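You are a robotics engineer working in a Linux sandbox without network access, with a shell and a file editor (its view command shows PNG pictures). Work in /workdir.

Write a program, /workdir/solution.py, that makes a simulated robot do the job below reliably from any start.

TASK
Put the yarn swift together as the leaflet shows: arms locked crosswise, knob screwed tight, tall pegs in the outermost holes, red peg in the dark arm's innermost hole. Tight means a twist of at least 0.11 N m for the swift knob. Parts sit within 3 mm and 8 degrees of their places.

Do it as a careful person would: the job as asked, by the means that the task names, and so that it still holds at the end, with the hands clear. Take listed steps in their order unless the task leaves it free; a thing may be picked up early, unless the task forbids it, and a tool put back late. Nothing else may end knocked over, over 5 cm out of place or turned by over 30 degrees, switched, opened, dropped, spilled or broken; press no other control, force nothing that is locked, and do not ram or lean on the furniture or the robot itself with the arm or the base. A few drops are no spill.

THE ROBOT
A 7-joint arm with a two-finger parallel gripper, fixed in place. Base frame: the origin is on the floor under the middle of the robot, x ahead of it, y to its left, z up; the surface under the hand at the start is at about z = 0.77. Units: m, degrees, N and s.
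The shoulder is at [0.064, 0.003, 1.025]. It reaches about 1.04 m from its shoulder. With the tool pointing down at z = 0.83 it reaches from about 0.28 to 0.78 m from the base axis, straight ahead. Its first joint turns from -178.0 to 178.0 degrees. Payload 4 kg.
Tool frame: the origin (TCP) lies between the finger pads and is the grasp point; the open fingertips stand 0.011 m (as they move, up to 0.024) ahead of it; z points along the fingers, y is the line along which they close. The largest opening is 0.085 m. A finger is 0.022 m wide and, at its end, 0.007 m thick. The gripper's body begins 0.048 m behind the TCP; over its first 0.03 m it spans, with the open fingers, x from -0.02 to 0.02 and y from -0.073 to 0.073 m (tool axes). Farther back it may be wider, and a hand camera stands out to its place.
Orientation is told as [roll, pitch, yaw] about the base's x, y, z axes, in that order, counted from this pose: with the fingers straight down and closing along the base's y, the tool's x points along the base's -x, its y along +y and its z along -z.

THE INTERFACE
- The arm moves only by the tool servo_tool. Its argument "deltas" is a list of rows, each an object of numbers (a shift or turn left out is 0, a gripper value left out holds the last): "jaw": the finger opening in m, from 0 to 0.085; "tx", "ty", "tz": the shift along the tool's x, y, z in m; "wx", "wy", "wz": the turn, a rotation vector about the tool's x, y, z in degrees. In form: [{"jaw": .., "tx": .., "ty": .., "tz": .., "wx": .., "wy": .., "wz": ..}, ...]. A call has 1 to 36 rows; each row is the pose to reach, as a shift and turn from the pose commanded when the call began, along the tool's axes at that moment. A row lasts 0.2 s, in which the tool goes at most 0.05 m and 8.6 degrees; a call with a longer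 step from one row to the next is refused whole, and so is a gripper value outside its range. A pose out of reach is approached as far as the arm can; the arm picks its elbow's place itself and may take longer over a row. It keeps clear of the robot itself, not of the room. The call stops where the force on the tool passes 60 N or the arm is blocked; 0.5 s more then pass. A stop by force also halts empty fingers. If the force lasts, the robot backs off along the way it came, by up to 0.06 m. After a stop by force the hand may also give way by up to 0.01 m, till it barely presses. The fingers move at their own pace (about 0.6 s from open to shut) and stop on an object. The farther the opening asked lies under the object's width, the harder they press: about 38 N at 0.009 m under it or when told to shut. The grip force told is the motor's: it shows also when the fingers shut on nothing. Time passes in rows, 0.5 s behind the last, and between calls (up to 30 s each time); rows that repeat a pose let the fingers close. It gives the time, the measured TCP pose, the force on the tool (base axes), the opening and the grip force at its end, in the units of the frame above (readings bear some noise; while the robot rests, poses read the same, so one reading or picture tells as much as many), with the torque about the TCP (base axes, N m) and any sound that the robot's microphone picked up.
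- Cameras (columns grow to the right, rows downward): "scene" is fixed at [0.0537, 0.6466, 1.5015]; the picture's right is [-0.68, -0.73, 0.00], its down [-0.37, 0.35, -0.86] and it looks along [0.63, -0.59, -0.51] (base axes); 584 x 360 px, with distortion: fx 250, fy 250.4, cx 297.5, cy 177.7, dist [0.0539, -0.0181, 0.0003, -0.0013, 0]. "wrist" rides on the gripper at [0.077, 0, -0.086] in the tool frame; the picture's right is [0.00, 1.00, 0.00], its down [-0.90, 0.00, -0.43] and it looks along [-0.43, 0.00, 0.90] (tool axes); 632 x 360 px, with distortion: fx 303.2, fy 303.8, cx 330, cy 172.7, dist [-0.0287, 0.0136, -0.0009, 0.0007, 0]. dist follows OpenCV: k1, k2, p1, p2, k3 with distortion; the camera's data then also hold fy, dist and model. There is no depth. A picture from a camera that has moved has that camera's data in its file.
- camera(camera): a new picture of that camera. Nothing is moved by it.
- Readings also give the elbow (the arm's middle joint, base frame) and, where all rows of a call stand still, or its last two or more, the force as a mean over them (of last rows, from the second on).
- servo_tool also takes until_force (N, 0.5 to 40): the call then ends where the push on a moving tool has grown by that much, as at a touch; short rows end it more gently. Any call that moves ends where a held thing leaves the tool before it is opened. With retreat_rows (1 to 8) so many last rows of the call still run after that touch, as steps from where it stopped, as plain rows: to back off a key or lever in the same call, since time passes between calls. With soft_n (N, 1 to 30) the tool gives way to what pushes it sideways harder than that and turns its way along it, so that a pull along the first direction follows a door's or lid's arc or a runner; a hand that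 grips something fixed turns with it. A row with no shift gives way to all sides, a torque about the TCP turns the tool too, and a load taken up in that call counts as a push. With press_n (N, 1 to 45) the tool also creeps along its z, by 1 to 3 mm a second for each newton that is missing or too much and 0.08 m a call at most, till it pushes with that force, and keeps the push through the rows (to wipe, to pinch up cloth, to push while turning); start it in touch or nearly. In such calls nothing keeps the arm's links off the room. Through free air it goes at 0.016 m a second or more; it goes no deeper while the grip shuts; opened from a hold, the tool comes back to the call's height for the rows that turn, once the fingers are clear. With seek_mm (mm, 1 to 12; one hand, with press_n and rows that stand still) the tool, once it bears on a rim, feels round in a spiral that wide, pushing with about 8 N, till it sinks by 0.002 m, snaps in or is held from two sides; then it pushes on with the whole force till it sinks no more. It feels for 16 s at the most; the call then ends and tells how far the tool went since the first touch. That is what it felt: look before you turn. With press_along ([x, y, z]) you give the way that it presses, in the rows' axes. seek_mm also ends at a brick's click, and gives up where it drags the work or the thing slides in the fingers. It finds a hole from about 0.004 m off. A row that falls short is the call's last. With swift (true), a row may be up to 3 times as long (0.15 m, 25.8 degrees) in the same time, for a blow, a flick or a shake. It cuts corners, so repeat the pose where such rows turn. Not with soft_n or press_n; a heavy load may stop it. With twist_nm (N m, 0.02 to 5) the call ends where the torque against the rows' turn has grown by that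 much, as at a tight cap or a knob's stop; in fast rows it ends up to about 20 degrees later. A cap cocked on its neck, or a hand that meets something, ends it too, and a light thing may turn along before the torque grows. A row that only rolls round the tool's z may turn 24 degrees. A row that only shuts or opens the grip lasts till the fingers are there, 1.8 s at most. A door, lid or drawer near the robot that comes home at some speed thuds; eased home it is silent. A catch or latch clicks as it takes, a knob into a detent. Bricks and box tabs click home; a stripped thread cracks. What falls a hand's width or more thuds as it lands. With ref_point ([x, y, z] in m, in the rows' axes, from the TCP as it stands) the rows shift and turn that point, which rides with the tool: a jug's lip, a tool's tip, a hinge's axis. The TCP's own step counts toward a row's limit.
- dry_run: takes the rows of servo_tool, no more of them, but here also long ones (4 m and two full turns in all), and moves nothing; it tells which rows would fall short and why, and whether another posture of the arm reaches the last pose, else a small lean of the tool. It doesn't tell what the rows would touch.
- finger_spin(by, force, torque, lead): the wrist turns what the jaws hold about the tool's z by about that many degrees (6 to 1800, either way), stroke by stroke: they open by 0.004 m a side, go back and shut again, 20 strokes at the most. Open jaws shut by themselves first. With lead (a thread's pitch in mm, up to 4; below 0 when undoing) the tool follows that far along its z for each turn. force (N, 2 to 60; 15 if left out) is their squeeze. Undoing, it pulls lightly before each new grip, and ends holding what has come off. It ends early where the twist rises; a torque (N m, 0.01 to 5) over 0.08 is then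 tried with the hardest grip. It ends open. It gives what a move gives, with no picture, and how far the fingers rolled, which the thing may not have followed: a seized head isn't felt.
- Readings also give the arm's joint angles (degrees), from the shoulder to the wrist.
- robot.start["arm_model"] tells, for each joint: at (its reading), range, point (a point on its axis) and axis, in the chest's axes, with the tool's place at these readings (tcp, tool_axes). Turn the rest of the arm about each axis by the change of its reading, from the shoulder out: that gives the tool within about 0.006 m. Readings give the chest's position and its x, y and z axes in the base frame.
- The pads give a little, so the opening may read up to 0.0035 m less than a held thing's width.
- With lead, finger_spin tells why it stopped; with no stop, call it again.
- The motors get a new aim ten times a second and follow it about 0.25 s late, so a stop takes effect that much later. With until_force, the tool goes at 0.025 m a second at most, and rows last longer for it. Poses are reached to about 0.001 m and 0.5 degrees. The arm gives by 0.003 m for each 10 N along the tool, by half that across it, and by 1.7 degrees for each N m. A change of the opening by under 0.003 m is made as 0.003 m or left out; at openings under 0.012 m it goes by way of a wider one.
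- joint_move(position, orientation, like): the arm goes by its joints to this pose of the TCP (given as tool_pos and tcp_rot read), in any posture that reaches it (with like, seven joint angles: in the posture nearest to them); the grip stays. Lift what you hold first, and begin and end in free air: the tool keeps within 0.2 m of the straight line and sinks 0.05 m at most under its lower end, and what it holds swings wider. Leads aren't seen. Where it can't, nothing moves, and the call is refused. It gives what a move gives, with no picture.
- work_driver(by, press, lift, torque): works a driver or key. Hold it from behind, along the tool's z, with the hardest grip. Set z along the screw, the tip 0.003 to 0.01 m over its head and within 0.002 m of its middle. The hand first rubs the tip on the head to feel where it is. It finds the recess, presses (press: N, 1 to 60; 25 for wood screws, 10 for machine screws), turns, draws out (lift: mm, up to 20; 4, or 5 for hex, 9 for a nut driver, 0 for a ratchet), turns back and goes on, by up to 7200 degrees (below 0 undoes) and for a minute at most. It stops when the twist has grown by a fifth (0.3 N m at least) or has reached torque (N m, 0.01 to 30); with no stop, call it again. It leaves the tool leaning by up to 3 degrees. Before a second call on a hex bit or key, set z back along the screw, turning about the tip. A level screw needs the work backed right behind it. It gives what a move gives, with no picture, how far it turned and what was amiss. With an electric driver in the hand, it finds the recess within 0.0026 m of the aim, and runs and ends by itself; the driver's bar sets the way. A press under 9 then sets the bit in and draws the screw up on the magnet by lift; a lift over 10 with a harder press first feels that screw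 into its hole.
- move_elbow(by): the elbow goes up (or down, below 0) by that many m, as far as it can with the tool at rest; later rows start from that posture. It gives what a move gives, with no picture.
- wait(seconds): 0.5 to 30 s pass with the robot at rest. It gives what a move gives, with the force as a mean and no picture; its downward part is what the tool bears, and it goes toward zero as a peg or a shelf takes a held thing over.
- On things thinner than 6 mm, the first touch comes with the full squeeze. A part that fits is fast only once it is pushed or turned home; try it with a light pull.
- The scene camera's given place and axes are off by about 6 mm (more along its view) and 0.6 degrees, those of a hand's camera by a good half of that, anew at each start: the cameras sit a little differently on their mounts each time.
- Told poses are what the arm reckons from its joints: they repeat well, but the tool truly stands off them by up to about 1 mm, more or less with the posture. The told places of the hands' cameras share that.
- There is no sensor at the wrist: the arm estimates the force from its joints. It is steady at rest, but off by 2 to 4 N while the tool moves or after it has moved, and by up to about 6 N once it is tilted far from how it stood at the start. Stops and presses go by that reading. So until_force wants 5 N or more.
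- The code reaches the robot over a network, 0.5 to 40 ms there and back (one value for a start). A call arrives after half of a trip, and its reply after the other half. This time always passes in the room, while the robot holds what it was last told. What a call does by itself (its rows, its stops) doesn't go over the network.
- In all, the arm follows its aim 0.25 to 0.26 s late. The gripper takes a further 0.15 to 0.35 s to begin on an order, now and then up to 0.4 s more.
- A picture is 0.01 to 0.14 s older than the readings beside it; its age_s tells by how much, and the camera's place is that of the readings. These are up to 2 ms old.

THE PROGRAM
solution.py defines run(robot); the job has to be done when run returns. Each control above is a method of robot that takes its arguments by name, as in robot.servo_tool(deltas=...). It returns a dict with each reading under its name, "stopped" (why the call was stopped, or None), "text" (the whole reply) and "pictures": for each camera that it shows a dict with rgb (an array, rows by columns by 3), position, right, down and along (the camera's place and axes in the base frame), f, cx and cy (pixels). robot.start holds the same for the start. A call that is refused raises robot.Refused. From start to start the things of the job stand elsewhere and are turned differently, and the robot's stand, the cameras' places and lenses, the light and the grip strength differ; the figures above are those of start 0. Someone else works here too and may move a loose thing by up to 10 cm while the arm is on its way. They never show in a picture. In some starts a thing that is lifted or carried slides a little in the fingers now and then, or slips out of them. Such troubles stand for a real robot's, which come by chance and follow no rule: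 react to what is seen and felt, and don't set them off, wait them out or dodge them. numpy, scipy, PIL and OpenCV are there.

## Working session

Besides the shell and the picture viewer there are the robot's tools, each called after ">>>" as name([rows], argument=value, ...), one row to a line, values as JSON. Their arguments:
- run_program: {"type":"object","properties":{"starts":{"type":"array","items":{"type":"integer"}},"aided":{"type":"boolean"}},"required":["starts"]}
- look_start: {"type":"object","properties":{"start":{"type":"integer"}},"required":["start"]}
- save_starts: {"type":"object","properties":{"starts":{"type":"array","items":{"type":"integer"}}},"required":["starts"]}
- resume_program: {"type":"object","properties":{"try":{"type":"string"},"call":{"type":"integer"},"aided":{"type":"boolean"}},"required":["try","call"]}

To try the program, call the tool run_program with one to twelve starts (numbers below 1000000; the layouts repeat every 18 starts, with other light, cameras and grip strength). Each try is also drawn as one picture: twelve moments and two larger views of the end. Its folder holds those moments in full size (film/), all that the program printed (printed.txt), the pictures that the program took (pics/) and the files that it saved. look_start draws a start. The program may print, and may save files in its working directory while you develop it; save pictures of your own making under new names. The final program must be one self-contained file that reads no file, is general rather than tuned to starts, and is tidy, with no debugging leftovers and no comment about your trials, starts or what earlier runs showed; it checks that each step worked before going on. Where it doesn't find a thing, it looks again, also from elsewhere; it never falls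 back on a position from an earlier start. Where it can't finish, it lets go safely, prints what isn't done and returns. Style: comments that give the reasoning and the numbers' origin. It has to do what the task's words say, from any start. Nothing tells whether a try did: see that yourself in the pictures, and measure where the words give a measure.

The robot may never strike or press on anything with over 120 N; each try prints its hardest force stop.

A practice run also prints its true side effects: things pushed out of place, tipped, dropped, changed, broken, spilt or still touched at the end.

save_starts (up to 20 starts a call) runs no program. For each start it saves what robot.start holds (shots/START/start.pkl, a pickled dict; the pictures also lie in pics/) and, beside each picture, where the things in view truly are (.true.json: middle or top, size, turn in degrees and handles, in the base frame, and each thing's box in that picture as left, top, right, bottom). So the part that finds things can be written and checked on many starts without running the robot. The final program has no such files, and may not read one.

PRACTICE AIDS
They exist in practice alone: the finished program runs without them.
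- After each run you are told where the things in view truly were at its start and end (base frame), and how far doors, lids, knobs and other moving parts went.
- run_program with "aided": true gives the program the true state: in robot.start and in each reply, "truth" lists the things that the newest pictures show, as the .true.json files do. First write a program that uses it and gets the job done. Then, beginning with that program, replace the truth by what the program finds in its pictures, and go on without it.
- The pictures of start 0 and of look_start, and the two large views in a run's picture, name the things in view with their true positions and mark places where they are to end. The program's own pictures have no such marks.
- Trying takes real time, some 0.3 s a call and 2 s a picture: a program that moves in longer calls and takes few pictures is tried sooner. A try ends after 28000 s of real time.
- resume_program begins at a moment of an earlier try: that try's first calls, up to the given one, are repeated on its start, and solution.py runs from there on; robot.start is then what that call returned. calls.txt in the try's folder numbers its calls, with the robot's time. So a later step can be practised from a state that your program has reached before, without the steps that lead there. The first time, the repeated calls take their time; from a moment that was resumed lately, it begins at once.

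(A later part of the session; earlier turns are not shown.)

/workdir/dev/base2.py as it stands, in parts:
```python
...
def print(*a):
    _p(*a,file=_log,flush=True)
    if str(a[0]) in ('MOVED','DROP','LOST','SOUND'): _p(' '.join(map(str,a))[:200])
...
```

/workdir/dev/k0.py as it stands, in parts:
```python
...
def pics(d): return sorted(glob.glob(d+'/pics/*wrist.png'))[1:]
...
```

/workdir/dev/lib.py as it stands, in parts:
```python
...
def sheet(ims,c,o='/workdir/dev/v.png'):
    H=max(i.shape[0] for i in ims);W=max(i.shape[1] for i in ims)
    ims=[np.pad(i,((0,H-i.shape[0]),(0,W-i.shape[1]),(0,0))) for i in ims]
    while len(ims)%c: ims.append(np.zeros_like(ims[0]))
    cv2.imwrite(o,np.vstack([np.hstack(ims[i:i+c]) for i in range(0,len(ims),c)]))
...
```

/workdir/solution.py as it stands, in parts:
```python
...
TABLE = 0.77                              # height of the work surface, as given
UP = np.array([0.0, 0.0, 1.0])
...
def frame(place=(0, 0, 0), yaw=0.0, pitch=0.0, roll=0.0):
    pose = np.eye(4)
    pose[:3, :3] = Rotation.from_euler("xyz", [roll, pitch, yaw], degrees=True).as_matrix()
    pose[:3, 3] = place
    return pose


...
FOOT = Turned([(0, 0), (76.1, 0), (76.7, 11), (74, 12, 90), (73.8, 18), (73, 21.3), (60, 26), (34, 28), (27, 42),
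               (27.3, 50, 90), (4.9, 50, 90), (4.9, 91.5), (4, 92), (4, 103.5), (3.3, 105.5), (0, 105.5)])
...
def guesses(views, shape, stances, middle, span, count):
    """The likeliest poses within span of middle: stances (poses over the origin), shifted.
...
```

>>> run_program(starts=[77,78,79,80,81,82,83,84,85,86,87,88])

```text
start 77: the program ran to its end; ended at 619 s after 234 calls; force stops 0; side effects: none; picture: runs/042_start77/film.png
truly, at the start (base frame, m): swift foot middle [0.644, 0.081, 0.823], turned -144.0 degrees; brass bearing disc middle [0.625, 0.45, 0.802], turned -84.0 degrees; light swift arm middle [0.743, -0.328, 0.799], turned 14.0 degrees; dark swift arm middle [0.727, -0.264, 0.799], turned 14.0 degrees; white collar middle [0.635, 0.363, 0.801], turned -84.0 degrees; tall swift peg middle [0.48, 0.465, 0.842], turned -84.0 degrees; tall swift peg middle [0.485, 0.415, 0.842], turned -84.0 degrees; tall swift peg middle [0.491, 0.365, 0.842], turned -84.0 degrees; tall swift peg middle [0.497, 0.316, 0.842], turned -84.0 degrees; short red peg middle [0.549, 0.457, 0.812], turned -84.0 degrees; swift knob middle [0.558, 0.378, 0.811], turned -84.0 degrees; arm rest board middle [0.735, -0.296, 0.78], turned -76.0 degrees
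truly, at the end (base frame, m): swift foot middle [0.644, 0.081, 0.823], turned -144.0 degrees; brass bearing disc middle [0.644, 0.081, 0.826], turned -43.0 degrees; light swift arm middle [0.644, 0.082, 0.841], turned 50.0 degrees; dark swift arm middle [0.644, 0.081, 0.841], turned -40.0 degrees; white collar middle [0.644, 0.082, 0.855], turned -73.0 degrees; tall swift peg middle [0.483, 0.216, 0.895], turned -54.0 degrees; tall swift peg middle [0.78, 0.243, 0.895], turned -146.0 degrees; tall swift peg middle [0.509, -0.079, 0.895], turned -15.0 degrees; tall swift peg middle [0.806, -0.052, 0.895], turned 135.0 degrees; short red peg middle [0.575, 0.139, 0.865], turned -156.0 degrees; swift knob middle [0.644, 0.081, 0.877], turned -101.0 degrees
The swift is put together.

start 78: the program ran to its end; ended at 624 s after 231 calls; force stops 0; side effects: none; picture: runs/042_start78/film.png
truly, at the start (base frame, m): swift foot middle [0.533, 0.096, 0.823], turned -21.0 degrees; brass bearing disc middle [0.584, 0.372, 0.802], turned -91.0 degrees; light swift arm middle [0.599, -0.386, 0.799], turned -7.0 degrees; dark swift arm middle [0.607, -0.32, 0.799], turned -7.0 degrees; white collar middle [0.584, 0.284, 0.801], turned -91.0 degrees; tall swift peg middle [0.442, 0.404, 0.842], turned -91.0 degrees; tall swift peg middle [0.441, 0.354, 0.842], turned -91.0 degrees; tall swift peg middle [0.441, 0.304, 0.842], turned -91.0 degrees; tall swift peg middle [0.44, 0.254, 0.842], turned -91.0 degrees; short red peg middle [0.509, 0.389, 0.812], turned -91.0 degrees; swift knob middle [0.509, 0.309, 0.811], turned -91.0 degrees; peg board middle [0.529, 0.329, 0.783], turned -91.0 degrees
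truly, at the end (base frame, m): swift foot middle [0.533, 0.096, 0.823], turned -21.0 degrees; light swift arm middle [0.533, 0.096, 0.841], turned 50.0 degrees; dark swift arm middle [0.533, 0.096, 0.841], turned -39.0 degrees; white collar middle [0.533, 0.096, 0.855], turned -41.0 degrees; tall swift peg middle [0.371, 0.229, 0.895], turned -102.0 degrees; tall swift peg middle [0.667, 0.258, 0.895], turned -70.0 degrees; tall swift peg middle [0.399, -0.066, 0.895], turned -10.0 degrees; tall swift peg middle [0.695, -0.037, 0.895], turned -81.0 degrees; short red peg middle [0.463, 0.153, 0.865], turned -163.0 degrees; swift knob middle [0.533, 0.096, 0.877], turned -60.0 degrees; peg board middle [0.529, 0.328, 0.783], turned -91.0 degrees
The swift is put together.

start 79: the program ran to its end; ended at 645 s after 245 calls; force stops 0; side effects: none; picture: runs/042_start79/film.png
truly, at the start (base frame, m): swift foot middle [0.506, 0.003, 0.823], turned -23.0 degrees; brass bearing disc middle [0.529, 0.378, 0.802], turned -81.0 degrees; light swift arm middle [0.579, -0.393, 0.799], turned 7.0 degrees; dark swift arm middle [0.571, -0.328, 0.799], turned 7.0 degrees; white collar middle [0.543, 0.291, 0.801], turned -81.0 degrees; tall swift peg middle [0.383, 0.387, 0.842], turned -81.0 degrees; tall swift peg middle [0.391, 0.338, 0.842], turned -81.0 degrees; tall swift peg middle [0.398, 0.288, 0.842], turned -81.0 degrees; tall swift peg middle [0.406, 0.239, 0.842], turned -81.0 degrees; short red peg middle [0.453, 0.382, 0.812], turned -81.0 degrees; swift knob middle [0.465, 0.303, 0.811], turned -81.0 degrees; peg board middle [0.482, 0.326, 0.783], turned -81.0 degrees; checked napkin middle [0.769, 0.365, 0.807], its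 own corners [[0.85, 0.27, 0.783], [0.696, 0.405, 0.775], [0.808, 0.447, 0.775], [0.83, 0.422, 0.775]], 23% lying open
truly, at the end (base frame, m): swift foot middle [0.506, 0.003, 0.823], turned -23.0 degrees; brass bearing disc middle [0.506, 0.003, 0.826], turned -26.0 degrees; light swift arm middle [0.506, 0.003, 0.841], turned 48.0 degrees; dark swift arm middle [0.505, 0.003, 0.841], turned -41.0 degrees; white collar middle [0.505, 0.003, 0.855], turned -103.0 degrees; tall swift peg middle [0.348, 0.142, 0.895], turned -104.0 degrees; tall swift peg middle [0.646, 0.159, 0.895], turned -56.0 degrees; tall swift peg middle [0.365, -0.153, 0.895], turned -35.0 degrees; tall swift peg middle [0.663, -0.136, 0.895], turned 56.0 degrees; short red peg middle [0.438, 0.062, 0.865], turned -154.0 degrees; swift knob middle [0.506, 0.003, 0.877], turned -92.0 degrees; peg board middle [0.482, 0.326, 0.783], turned -81.0 degrees
The swift is put together.

start 80: the program ran to its end; ended at 765 s after 286 calls; force stops 0; side effects: none; picture: runs/042_start80/film.png
truly, at the start (base frame, m): swift foot middle [0.494, -0.032, 0.823], turned -128.0 degrees; brass bearing disc middle [0.522, 0.37, 0.802], turned -83.0 degrees; light swift arm middle [0.591, -0.385, 0.799], turned 6.0 degrees; dark swift arm middle [0.584, -0.319, 0.799], turned 6.0 degrees; white collar middle [0.533, 0.283, 0.801], turned -83.0 degrees; tall swift peg middle [0.377, 0.384, 0.842], turned -83.0 degrees; tall swift peg middle [0.383, 0.334, 0.842], turned -83.0 degrees; tall swift peg middle [0.389, 0.284, 0.842], turned -83.0 degrees; tall swift peg middle [0.395, 0.235, 0.842], turned -83.0 degrees; short red peg middle [0.446, 0.377, 0.812], turned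 -83.0 degrees; swift knob middle [0.456, 0.298, 0.811], turned -83.0 degrees; arm rest board middle [0.587, -0.352, 0.78], turned -84.0 degrees; yarn swift leaflet middle [0.841, 0.001, 0.903], turned -98.0 degrees
truly, at the end (base frame, m): swift foot middle [0.493, -0.032, 0.823], turned -128.0 degrees; brass bearing disc middle [0.494, -0.032, 0.826], turned -123.0 degrees; light swift arm middle [0.494, -0.032, 0.841], turned 45.0 degrees; dark swift arm middle [0.494, -0.032, 0.841], turned -44.0 degrees; white collar middle [0.493, -0.032, 0.855], turned -107.0 degrees; tall swift peg middle [0.343, 0.114, 0.895], turned -118.0 degrees; tall swift peg middle [0.642, 0.117, 0.895], turned -50.0 degrees; tall swift peg middle [0.346, -0.182, 0.895], turned -38.0 degrees; tall swift peg middle [0.645, -0.178, 0.895], turned 41.0 degrees; short red peg middle [0.429, 0.031, 0.865], turned -159.0 degrees; swift knob middle [0.493, -0.032, 0.877], turned -97.0 degrees; peg board middle [0.473, 0.32, 0.783], turned -83.0 degrees
Setback: the brass disc slipped out of the fingers.
The swift is put together.

start 81: the program ran to its end; ended at 664 s after 253 calls; force stops 0; side effects: none; picture: runs/042_start81/film.png
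truly, at the start (base frame, m): swift foot middle [0.44, 0.033, 0.823], turned -51.0 degrees; brass bearing disc middle [0.485, 0.429, 0.802], turned -90.0 degrees; light swift arm middle [0.61, -0.317, 0.799], turned 4.0 degrees; dark swift arm middle [0.606, -0.251, 0.799], turned 4.0 degrees; white collar middle [0.485, 0.341, 0.801], turned -90.0 degrees; tall swift peg middle [0.342, 0.46, 0.842], turned -90.0 degrees; tall swift peg middle [0.342, 0.41, 0.842], turned -90.0 degrees; tall swift peg middle [0.342, 0.36, 0.842], turned -90.0 degrees; tall swift peg middle [0.342, 0.31, 0.842], turned -90.0 degrees; short red peg middle [0.41, 0.445, 0.812], turned -90.0 degrees; swift knob middle [0.41, 0.365, 0.811], turned -90.0 degrees; arm rest board middle [0.608, -0.284, 0.78], turned -86.0 degrees
truly, at the end (base frame, m): swift foot middle [0.44, 0.033, 0.823], turned -52.0 degrees; brass bearing disc middle [0.44, 0.033, 0.826], turned -124.0 degrees; light swift arm middle [0.44, 0.032, 0.841], turned 45.0 degrees; dark swift arm middle [0.44, 0.033, 0.841], turned -45.0 degrees; white collar middle [0.44, 0.033, 0.855], turned -90.0 degrees; tall swift peg middle [0.293, 0.182, 0.895], turned -115.0 degrees; tall swift peg middle [0.59, 0.179, 0.895], turned 45.0 degrees; tall swift peg middle [0.29, -0.115, 0.895], turned -25.0 degrees; tall swift peg middle [0.588, -0.117, 0.895], turned -15.0 degrees; short red peg middle [0.377, 0.097, 0.865], turned -170.0 degrees; swift knob middle [0.44, 0.033, 0.877], turned -103.0 degrees; arm rest board middle [0.608, -0.284, 0.78], turned -86.0 degrees
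The swift is put together.

start 82: the program ran to its end; ended at 630 s after 237 calls; force stops 0; side effects: none; picture: runs/042_start82/film.png
truly, at the start (base frame, m): swift foot middle [0.527, -0.016, 0.823], turned 147.0 degrees; brass bearing disc middle [0.579, 0.376, 0.802], turned -89.0 degrees; light swift arm middle [0.605, -0.402, 0.799], turned 6.0 degrees; dark swift arm middle [0.599, -0.336, 0.799], turned 6.0 degrees; white collar middle [0.581, 0.288, 0.801], turned -89.0 degrees; tall swift peg middle [0.436, 0.405, 0.842], turned -89.0 degrees; tall swift peg middle [0.437, 0.355, 0.842], turned -89.0 degrees; tall swift peg middle [0.438, 0.305, 0.842], turned -89.0 degrees; tall swift peg middle [0.439, 0.255, 0.842], turned -89.0 degrees; short red peg middle [0.504, 0.391, 0.811], turned -89.0 degrees; swift knob middle [0.506, 0.311, 0.811], turned -89.0 degrees; peg board middle [0.525, 0.331, 0.783], turned -89.0 degrees
truly, at the end (base frame, m): swift foot middle [0.527, -0.016, 0.823], turned 147.0 degrees; light swift arm middle [0.527, -0.016, 0.841], turned 45.0 degrees; dark swift arm middle [0.527, -0.016, 0.841], turned -44.0 degrees; white collar middle [0.527, -0.016, 0.855], turned -114.0 degrees; tall swift peg middle [0.376, 0.13, 0.895], turned -116.0 degrees; tall swift peg middle [0.674, 0.133, 0.895], turned 73.0 degrees; tall swift peg middle [0.379, -0.166, 0.895], turned -35.0 degrees; tall swift peg middle [0.679, -0.162, 0.895], turned 54.0 degrees; short red peg middle [0.462, 0.046, 0.865], turned -167.0 degrees; swift knob middle [0.527, -0.016, 0.877], turned -92.0 degrees
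The swift is put together.

start 83: the program ran to its end; ended at 608 s after 234 calls; force stops 0; side effects: none; picture: runs/042_start83/film.png
truly, at the start (base frame, m): swift foot middle [0.642, 0.102, 0.823], turned -2.0 degrees; brass bearing disc middle [0.629, 0.44, 0.802], turned -88.0 degrees; light swift arm middle [0.638, -0.322, 0.799], turned -13.0 degrees; dark swift arm middle [0.653, -0.257, 0.799], turned -13.0 degrees; white collar middle [0.633, 0.352, 0.801], turned -88.0 degrees; tall swift peg middle [0.485, 0.465, 0.842], turned -88.0 degrees; tall swift peg middle [0.487, 0.415, 0.842], turned -88.0 degrees; tall swift peg middle [0.489, 0.365, 0.842], turned -88.0 degrees; tall swift peg middle [0.491, 0.315, 0.842], turned -88.0 degrees; short red peg middle [0.554, 0.453, 0.811], turned -88.0 degrees; swift knob middle [0.557, 0.373, 0.811], turned -88.0 degrees
truly, at the end (base frame, m): swift foot middle [0.642, 0.102, 0.823], turned -2.0 degrees; brass bearing disc middle [0.642, 0.102, 0.826], turned -48.0 degrees; light swift arm middle [0.642, 0.102, 0.841], turned 52.0 degrees; dark swift arm middle [0.642, 0.102, 0.841], turned -39.0 degrees; white collar middle [0.642, 0.102, 0.855], turned -77.0 degrees; tall swift peg middle [0.478, 0.233, 0.895], turned -55.0 degrees; tall swift peg middle [0.773, 0.266, 0.895], turned -149.0 degrees; tall swift peg middle [0.512, -0.063, 0.895], turned -19.0 degrees; tall swift peg middle [0.806, -0.029, 0.895], turned -161.0 degrees; short red peg middle [0.572, 0.158, 0.865], turned -160.0 degrees; swift knob middle [0.642, 0.102, 0.877], turned -94.0 degrees
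The swift is put together.

start 84: the program ran to its end; ended at 683 s after 275 calls; force stops 0; side effects: none; picture: runs/042_start84/film.png
truly, at the start (base frame, m): swift foot middle [0.49, -0.067, 0.823], turned 160.0 degrees; brass bearing disc middle [0.528, 0.343, 0.802], turned -85.0 degrees; light swift arm middle [0.607, -0.448, 0.799], turned -12.0 degrees; dark swift arm middle [0.62, -0.383, 0.799], turned -12.0 degrees; white collar middle [0.536, 0.256, 0.801], turned -85.0 degrees; tall swift peg middle [0.383, 0.362, 0.842], turned -85.0 degrees; tall swift peg middle [0.387, 0.312, 0.842], turned -85.0 degrees; tall swift peg middle [0.391, 0.263, 0.842], turned -85.0 degrees; tall swift peg middle [0.396, 0.213, 0.842], turned -85.0 degrees; short red peg middle [0.452, 0.353, 0.812], turned -85.0 degrees; swift knob middle [0.459, 0.273, 0.811], turned -85.0 degrees; arm rest board middle [0.613, -0.416, 0.78], turned -102.0 degrees
truly, at the end (base frame, m): swift foot middle [0.567, -0.04, 0.823], turned 163.0 degrees; brass bearing disc middle [0.568, -0.041, 0.826], turned -58.0 degrees; light swift arm middle [0.568, -0.041, 0.841], turned 44.0 degrees; dark swift arm middle [0.568, -0.04, 0.841], turned -46.0 degrees; white collar middle [0.567, -0.04, 0.855], turned -112.0 degrees; tall swift peg middle [0.422, 0.112, 0.895], turned -122.0 degrees; tall swift peg middle [0.72, 0.105, 0.895], turned -94.0 degrees; tall swift peg middle [0.416, -0.185, 0.895], turned -33.0 degrees; tall swift peg middle [0.712, -0.192, 0.895], turned 88.0 degrees; short red peg middle [0.506, 0.025, 0.865], turned -164.0 degrees; swift knob middle [0.567, -0.04, 0.877], turned -101.0 degrees
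Setback: the foot is no longer where it was.
The swift is put together.

start 85: the program ran to its end; ended at 621 s after 236 calls; force stops 0; side effects: none; picture: runs/042_start85/film.png
truly, at the start (base frame, m): swift foot middle [0.529, 0.188, 0.823], turned 96.0 degrees; brass bearing disc middle [0.574, 0.536, 0.802], turned -86.0 degrees; light swift arm middle [0.606, -0.223, 0.799], turned -17.0 degrees; dark swift arm middle [0.625, -0.16, 0.799], turned -17.0 degrees; white collar middle [0.581, 0.448, 0.801], turned -86.0 degrees; tall swift peg middle [0.43, 0.556, 0.842], turned -86.0 degrees; tall swift peg middle [0.433, 0.506, 0.842], turned -86.0 degrees; tall swift peg middle [0.437, 0.457, 0.842], turned -86.0 degrees; tall swift peg middle [0.441, 0.407, 0.842], turned -86.0 degrees; short red peg middle [0.498, 0.546, 0.812], turned -86.0 degrees; swift knob middle [0.504, 0.467, 0.811], turned -86.0 degrees; arm rest board middle [0.615, -0.191, 0.78], turned -107.0 degrees
truly, at the end (base frame, m): swift foot middle [0.529, 0.188, 0.823], turned 96.0 degrees; brass bearing disc middle [0.53, 0.188, 0.826], turned -106.0 degrees; light swift arm middle [0.53, 0.188, 0.841], turned 49.0 degrees; dark swift arm middle [0.53, 0.188, 0.841], turned -41.0 degrees; white collar middle [0.53, 0.188, 0.855], turned -76.0 degrees; tall swift peg middle [0.371, 0.325, 0.895], turned -8.0 degrees; tall swift peg middle [0.668, 0.347, 0.895], turned -99.0 degrees; tall swift peg middle [0.392, 0.029, 0.895], turned -8.0 degrees; tall swift peg middle [0.689, 0.051, 0.895], turned 71.0 degrees; short red peg middle [0.462, 0.246, 0.865], turned -165.0 degrees; swift knob middle [0.529, 0.188, 0.877], turned -67.0 degrees
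The swift is put together.

start 86: the program ran to its end; ended at 622 s after 232 calls; force stops 0; side effects: none; picture: runs/042_start86/film.png
truly, at the start (base frame, m): swift foot middle [0.513, 0.058, 0.823], turned 100.0 degrees; brass bearing disc middle [0.527, 0.398, 0.802], turned -86.0 degrees; light swift arm middle [0.511, -0.387, 0.799], turned -12.0 degrees; dark swift arm middle [0.525, -0.323, 0.799], turned -12.0 degrees; white collar middle [0.534, 0.31, 0.801], turned -86.0 degrees; tall swift peg middle [0.382, 0.418, 0.842], turned -86.0 degrees; tall swift peg middle [0.386, 0.368, 0.842], turned -86.0 degrees; tall swift peg middle [0.39, 0.318, 0.842], turned -86.0 degrees; tall swift peg middle [0.393, 0.268, 0.842], turned -86.0 degrees; short red peg middle [0.451, 0.408, 0.812], turned -86.0 degrees; swift knob middle [0.457, 0.328, 0.811], turned -86.0 degrees; peg board middle [0.475, 0.35, 0.783], turned -86.0 degrees
truly, at the end (base frame, m): swift foot middle [0.514, 0.058, 0.823], turned 98.0 degrees; light swift arm middle [0.514, 0.058, 0.841], turned 51.0 degrees; dark swift arm middle [0.514, 0.058, 0.841], turned -39.0 degrees; white collar middle [0.514, 0.058, 0.855], turned -75.0 degrees; tall swift peg middle [0.351, 0.191, 0.895], turned -105.0 degrees; tall swift peg middle [0.645, 0.222, 0.895], turned -57.0 degrees; tall swift peg middle [0.383, -0.106, 0.895], turned -27.0 degrees; tall swift peg middle [0.677, -0.075, 0.895], turned 51.0 degrees; short red peg middle [0.444, 0.115, 0.865], turned -159.0 degrees; swift knob middle [0.514, 0.058, 0.877], turned -103.0 degrees; peg board middle [0.475, 0.35, 0.783], turned -86.0 degrees
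The swift is put together.

start 87: the program ran to its end; ended at 627 s after 239 calls; force stops 0; side effects: none; picture: runs/042_start87/film.png
truly, at the start (base frame, m): swift foot middle [0.525, 0.098, 0.823], turned -71.0 degrees; brass bearing disc middle [0.572, 0.382, 0.802], turned -85.0 degrees; light swift arm middle [0.605, -0.38, 0.799], turned 2.0 degrees; dark swift arm middle [0.603, -0.314, 0.799], turned 2.0 degrees; white collar middle [0.58, 0.295, 0.801], turned -85.0 degrees; tall swift peg middle [0.427, 0.401, 0.842], turned -85.0 degrees; tall swift peg middle [0.432, 0.351, 0.842], turned -85.0 degrees; tall swift peg middle [0.436, 0.301, 0.842], turned -85.0 degrees; tall swift peg middle [0.44, 0.252, 0.842], turned -85.0 degrees; short red peg middle [0.496, 0.392, 0.812], turned -85.0 degrees; swift knob middle [0.503, 0.312, 0.811], turned -85.0 degrees; arm rest board middle [0.604, -0.347, 0.78], turned -88.0 degrees
truly, at the end (base frame, m): swift foot middle [0.525, 0.098, 0.823], turned -71.0 degrees; light swift arm middle [0.525, 0.098, 0.841], turned 50.0 degrees; dark swift arm middle [0.525, 0.098, 0.841], turned -40.0 degrees; white collar middle [0.525, 0.098, 0.855], turned -35.0 degrees; tall swift peg middle [0.364, 0.233, 0.895], turned -97.0 degrees; tall swift peg middle [0.66, 0.26, 0.895], turned -68.0 degrees; tall swift peg middle [0.39, -0.063, 0.895], turned -16.0 degrees; tall swift peg middle [0.686, -0.036, 0.895], turned 78.0 degrees; short red peg middle [0.456, 0.156, 0.865], turned -158.0 degrees; swift knob middle [0.525, 0.098, 0.877], turned -64.0 degrees; peg board middle [0.521, 0.334, 0.783], turned -85.0 degrees
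The swift is put together.

start 88: the program ran to its end; ended at 637 s after 245 calls; force stops 0; side effects: none; picture: runs/042_start88/film.png
truly, at the start (base frame, m): swift foot middle [0.503, 0.118, 0.823], turned 107.0 degrees; brass bearing disc middle [0.535, 0.429, 0.802], turned -90.0 degrees; light swift arm middle [0.585, -0.309, 0.799], turned -3.0 degrees; dark swift arm middle [0.588, -0.243, 0.799], turned -3.0 degrees; white collar middle [0.535, 0.341, 0.801], turned -90.0 degrees; tall swift peg middle [0.392, 0.46, 0.842], turned -90.0 degrees; tall swift peg middle [0.392, 0.41, 0.842], turned -90.0 degrees; tall swift peg middle [0.392, 0.36, 0.842], turned -90.0 degrees; tall swift peg middle [0.392, 0.31, 0.842], turned -90.0 degrees; short red peg middle [0.46, 0.445, 0.812], turned -90.0 degrees; swift knob middle [0.46, 0.365, 0.811], turned -90.0 degrees; arm rest board middle [0.587, -0.276, 0.78], turned -93.0 degrees; yarn swift leaflet middle [0.874, 0.06, 0.903], turned -85.0 degrees
truly, at the end (base frame, m): swift foot middle [0.502, 0.118, 0.823], turned 103.0 degrees; brass bearing disc middle [0.502, 0.118, 0.826], turned -128.0 degrees; light swift arm middle [0.503, 0.118, 0.841], turned 49.0 degrees; dark swift arm middle [0.502, 0.118, 0.841], turned -42.0 degrees; white collar middle [0.502, 0.118, 0.855], turned -82.0 degrees; tall swift peg middle [0.345, 0.257, 0.895], turned -98.0 degrees; tall swift peg middle [0.642, 0.276, 0.895], turned -75.0 degrees; tall swift peg middle [0.363, -0.039, 0.895], turned -15.0 degrees; tall swift peg middle [0.659, -0.021, 0.895], turned -61.0 degrees; short red peg middle [0.435, 0.178, 0.865], turned -167.0 degrees; swift knob middle [0.502, 0.118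, 0.877], turned -61.0 degrees; arm rest board middle [0.587, -0.276, 0.78], turned -93.0 degrees
The swift is put together.
```

```bash
cd /workdir && cmp solution.py runs/042_start88/solution.py && cmp solution.py runs/041_start63/solution.py && echo "same file"; cat runs/04[12]_start*/printed.txt | sort | uniq -c; cd dev && python - <<'E' | tail -16
import io,contextlib
with contextlib.redirect_stdout(io.StringIO()):
    from k0 import *
d='/workdir/runs/042_start84'; ims=[]
for f in pics(d)[3:12]:
    v=V(f); g=guesses([v],FOOT,[frame(TABLE*UP)],np.array([.53,-.05]),.15,1)[0]
    print(f[-13:-10],'tool',np.round(v.tool[:3,3],3).tolist(),'foot seems at',np.round(g[:2,3],3).tolist())
    i=cv2.imread(f); cv2.putText(i,f[-13:-10],(5,20),0,0.7,(0,255,255),2); ims.append(cv2.resize(i,None,fx=.6,fy=.6,interpolation=cv2.INTER_AREA))
sheet(ims,3)
E
```

```text
same file
      2 Setback: the brass disc slipped out of the fingers.
      1 Setback: the foot is no longer where it was.
      1 Setback: the light arm slipped out of the fingers.
      1 Setback: the red peg slipped out of the fingers.
      1 Setback: the tall peg slipped out of the fingers.
     23 The swift is put together.
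014 tool [0.447, -0.111, 1.0] foot seems at [0.491, -0.064]
016 tool [0.505, -0.041, 1.0] foot seems at [0.492, -0.066]
019 tool [0.41, -0.029, 1.001] foot seems at [0.493, -0.064]
021 tool [0.492, -0.065, 0.999] foot seems at [0.492, -0.065]
023 tool [0.492, -0.066, 0.931] foot seems at [0.553, -0.043]
026 tool [0.492, -0.067, 0.925] foot seems at [0.569, -0.039]
028 tool [0.492, -0.066, 0.925] foot seems at [0.567, -0.037]
031 tool [0.491, -0.065, 0.924] foot seems at [0.567, -0.037]
039 tool [0.504, -0.289, 1.121] foot seems at [0.568, -0.036]
```

View /workdir/runs/042_start84/film.png

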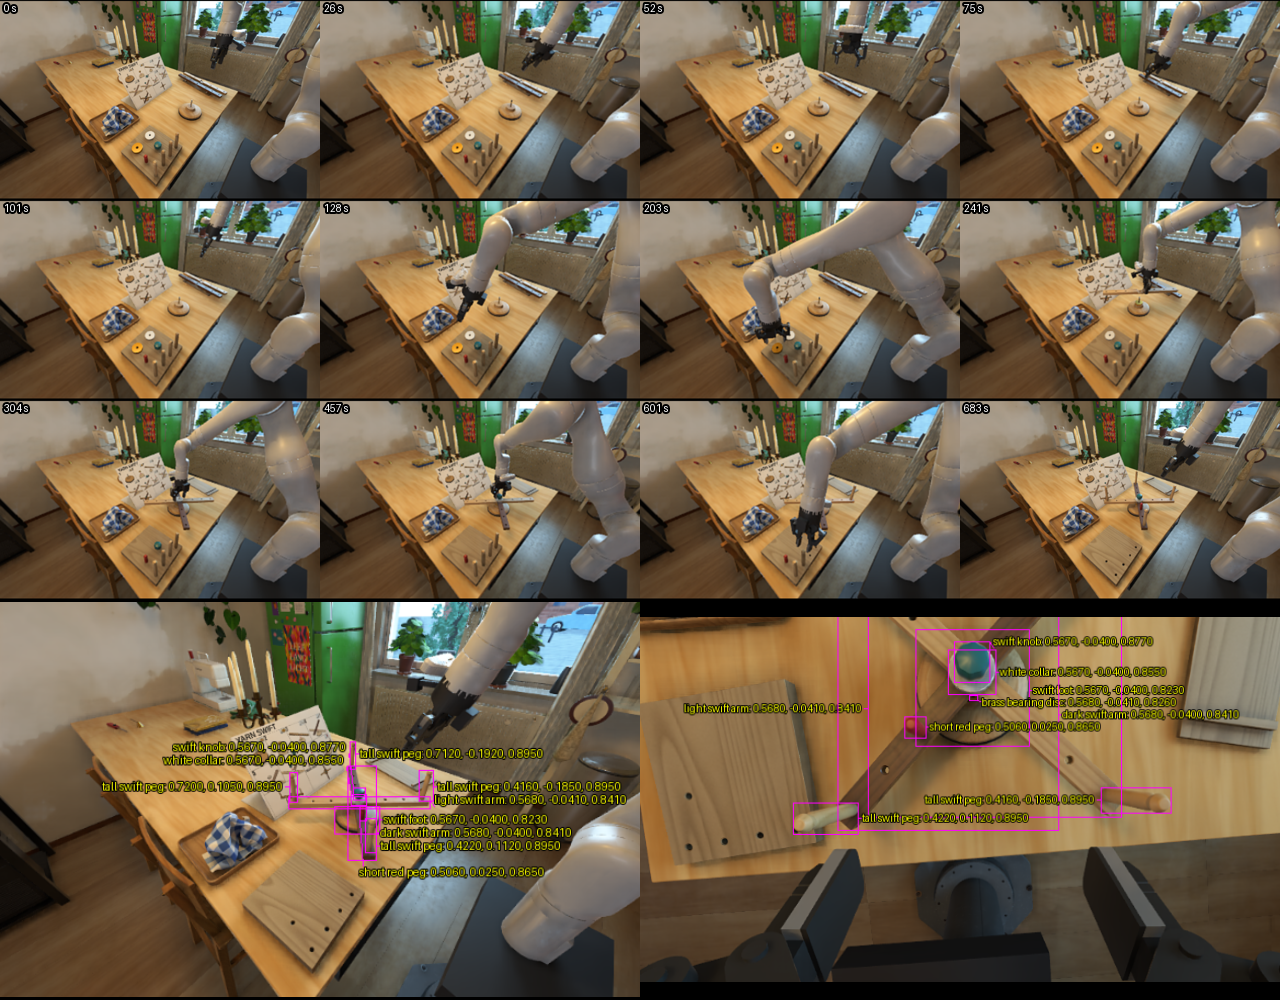

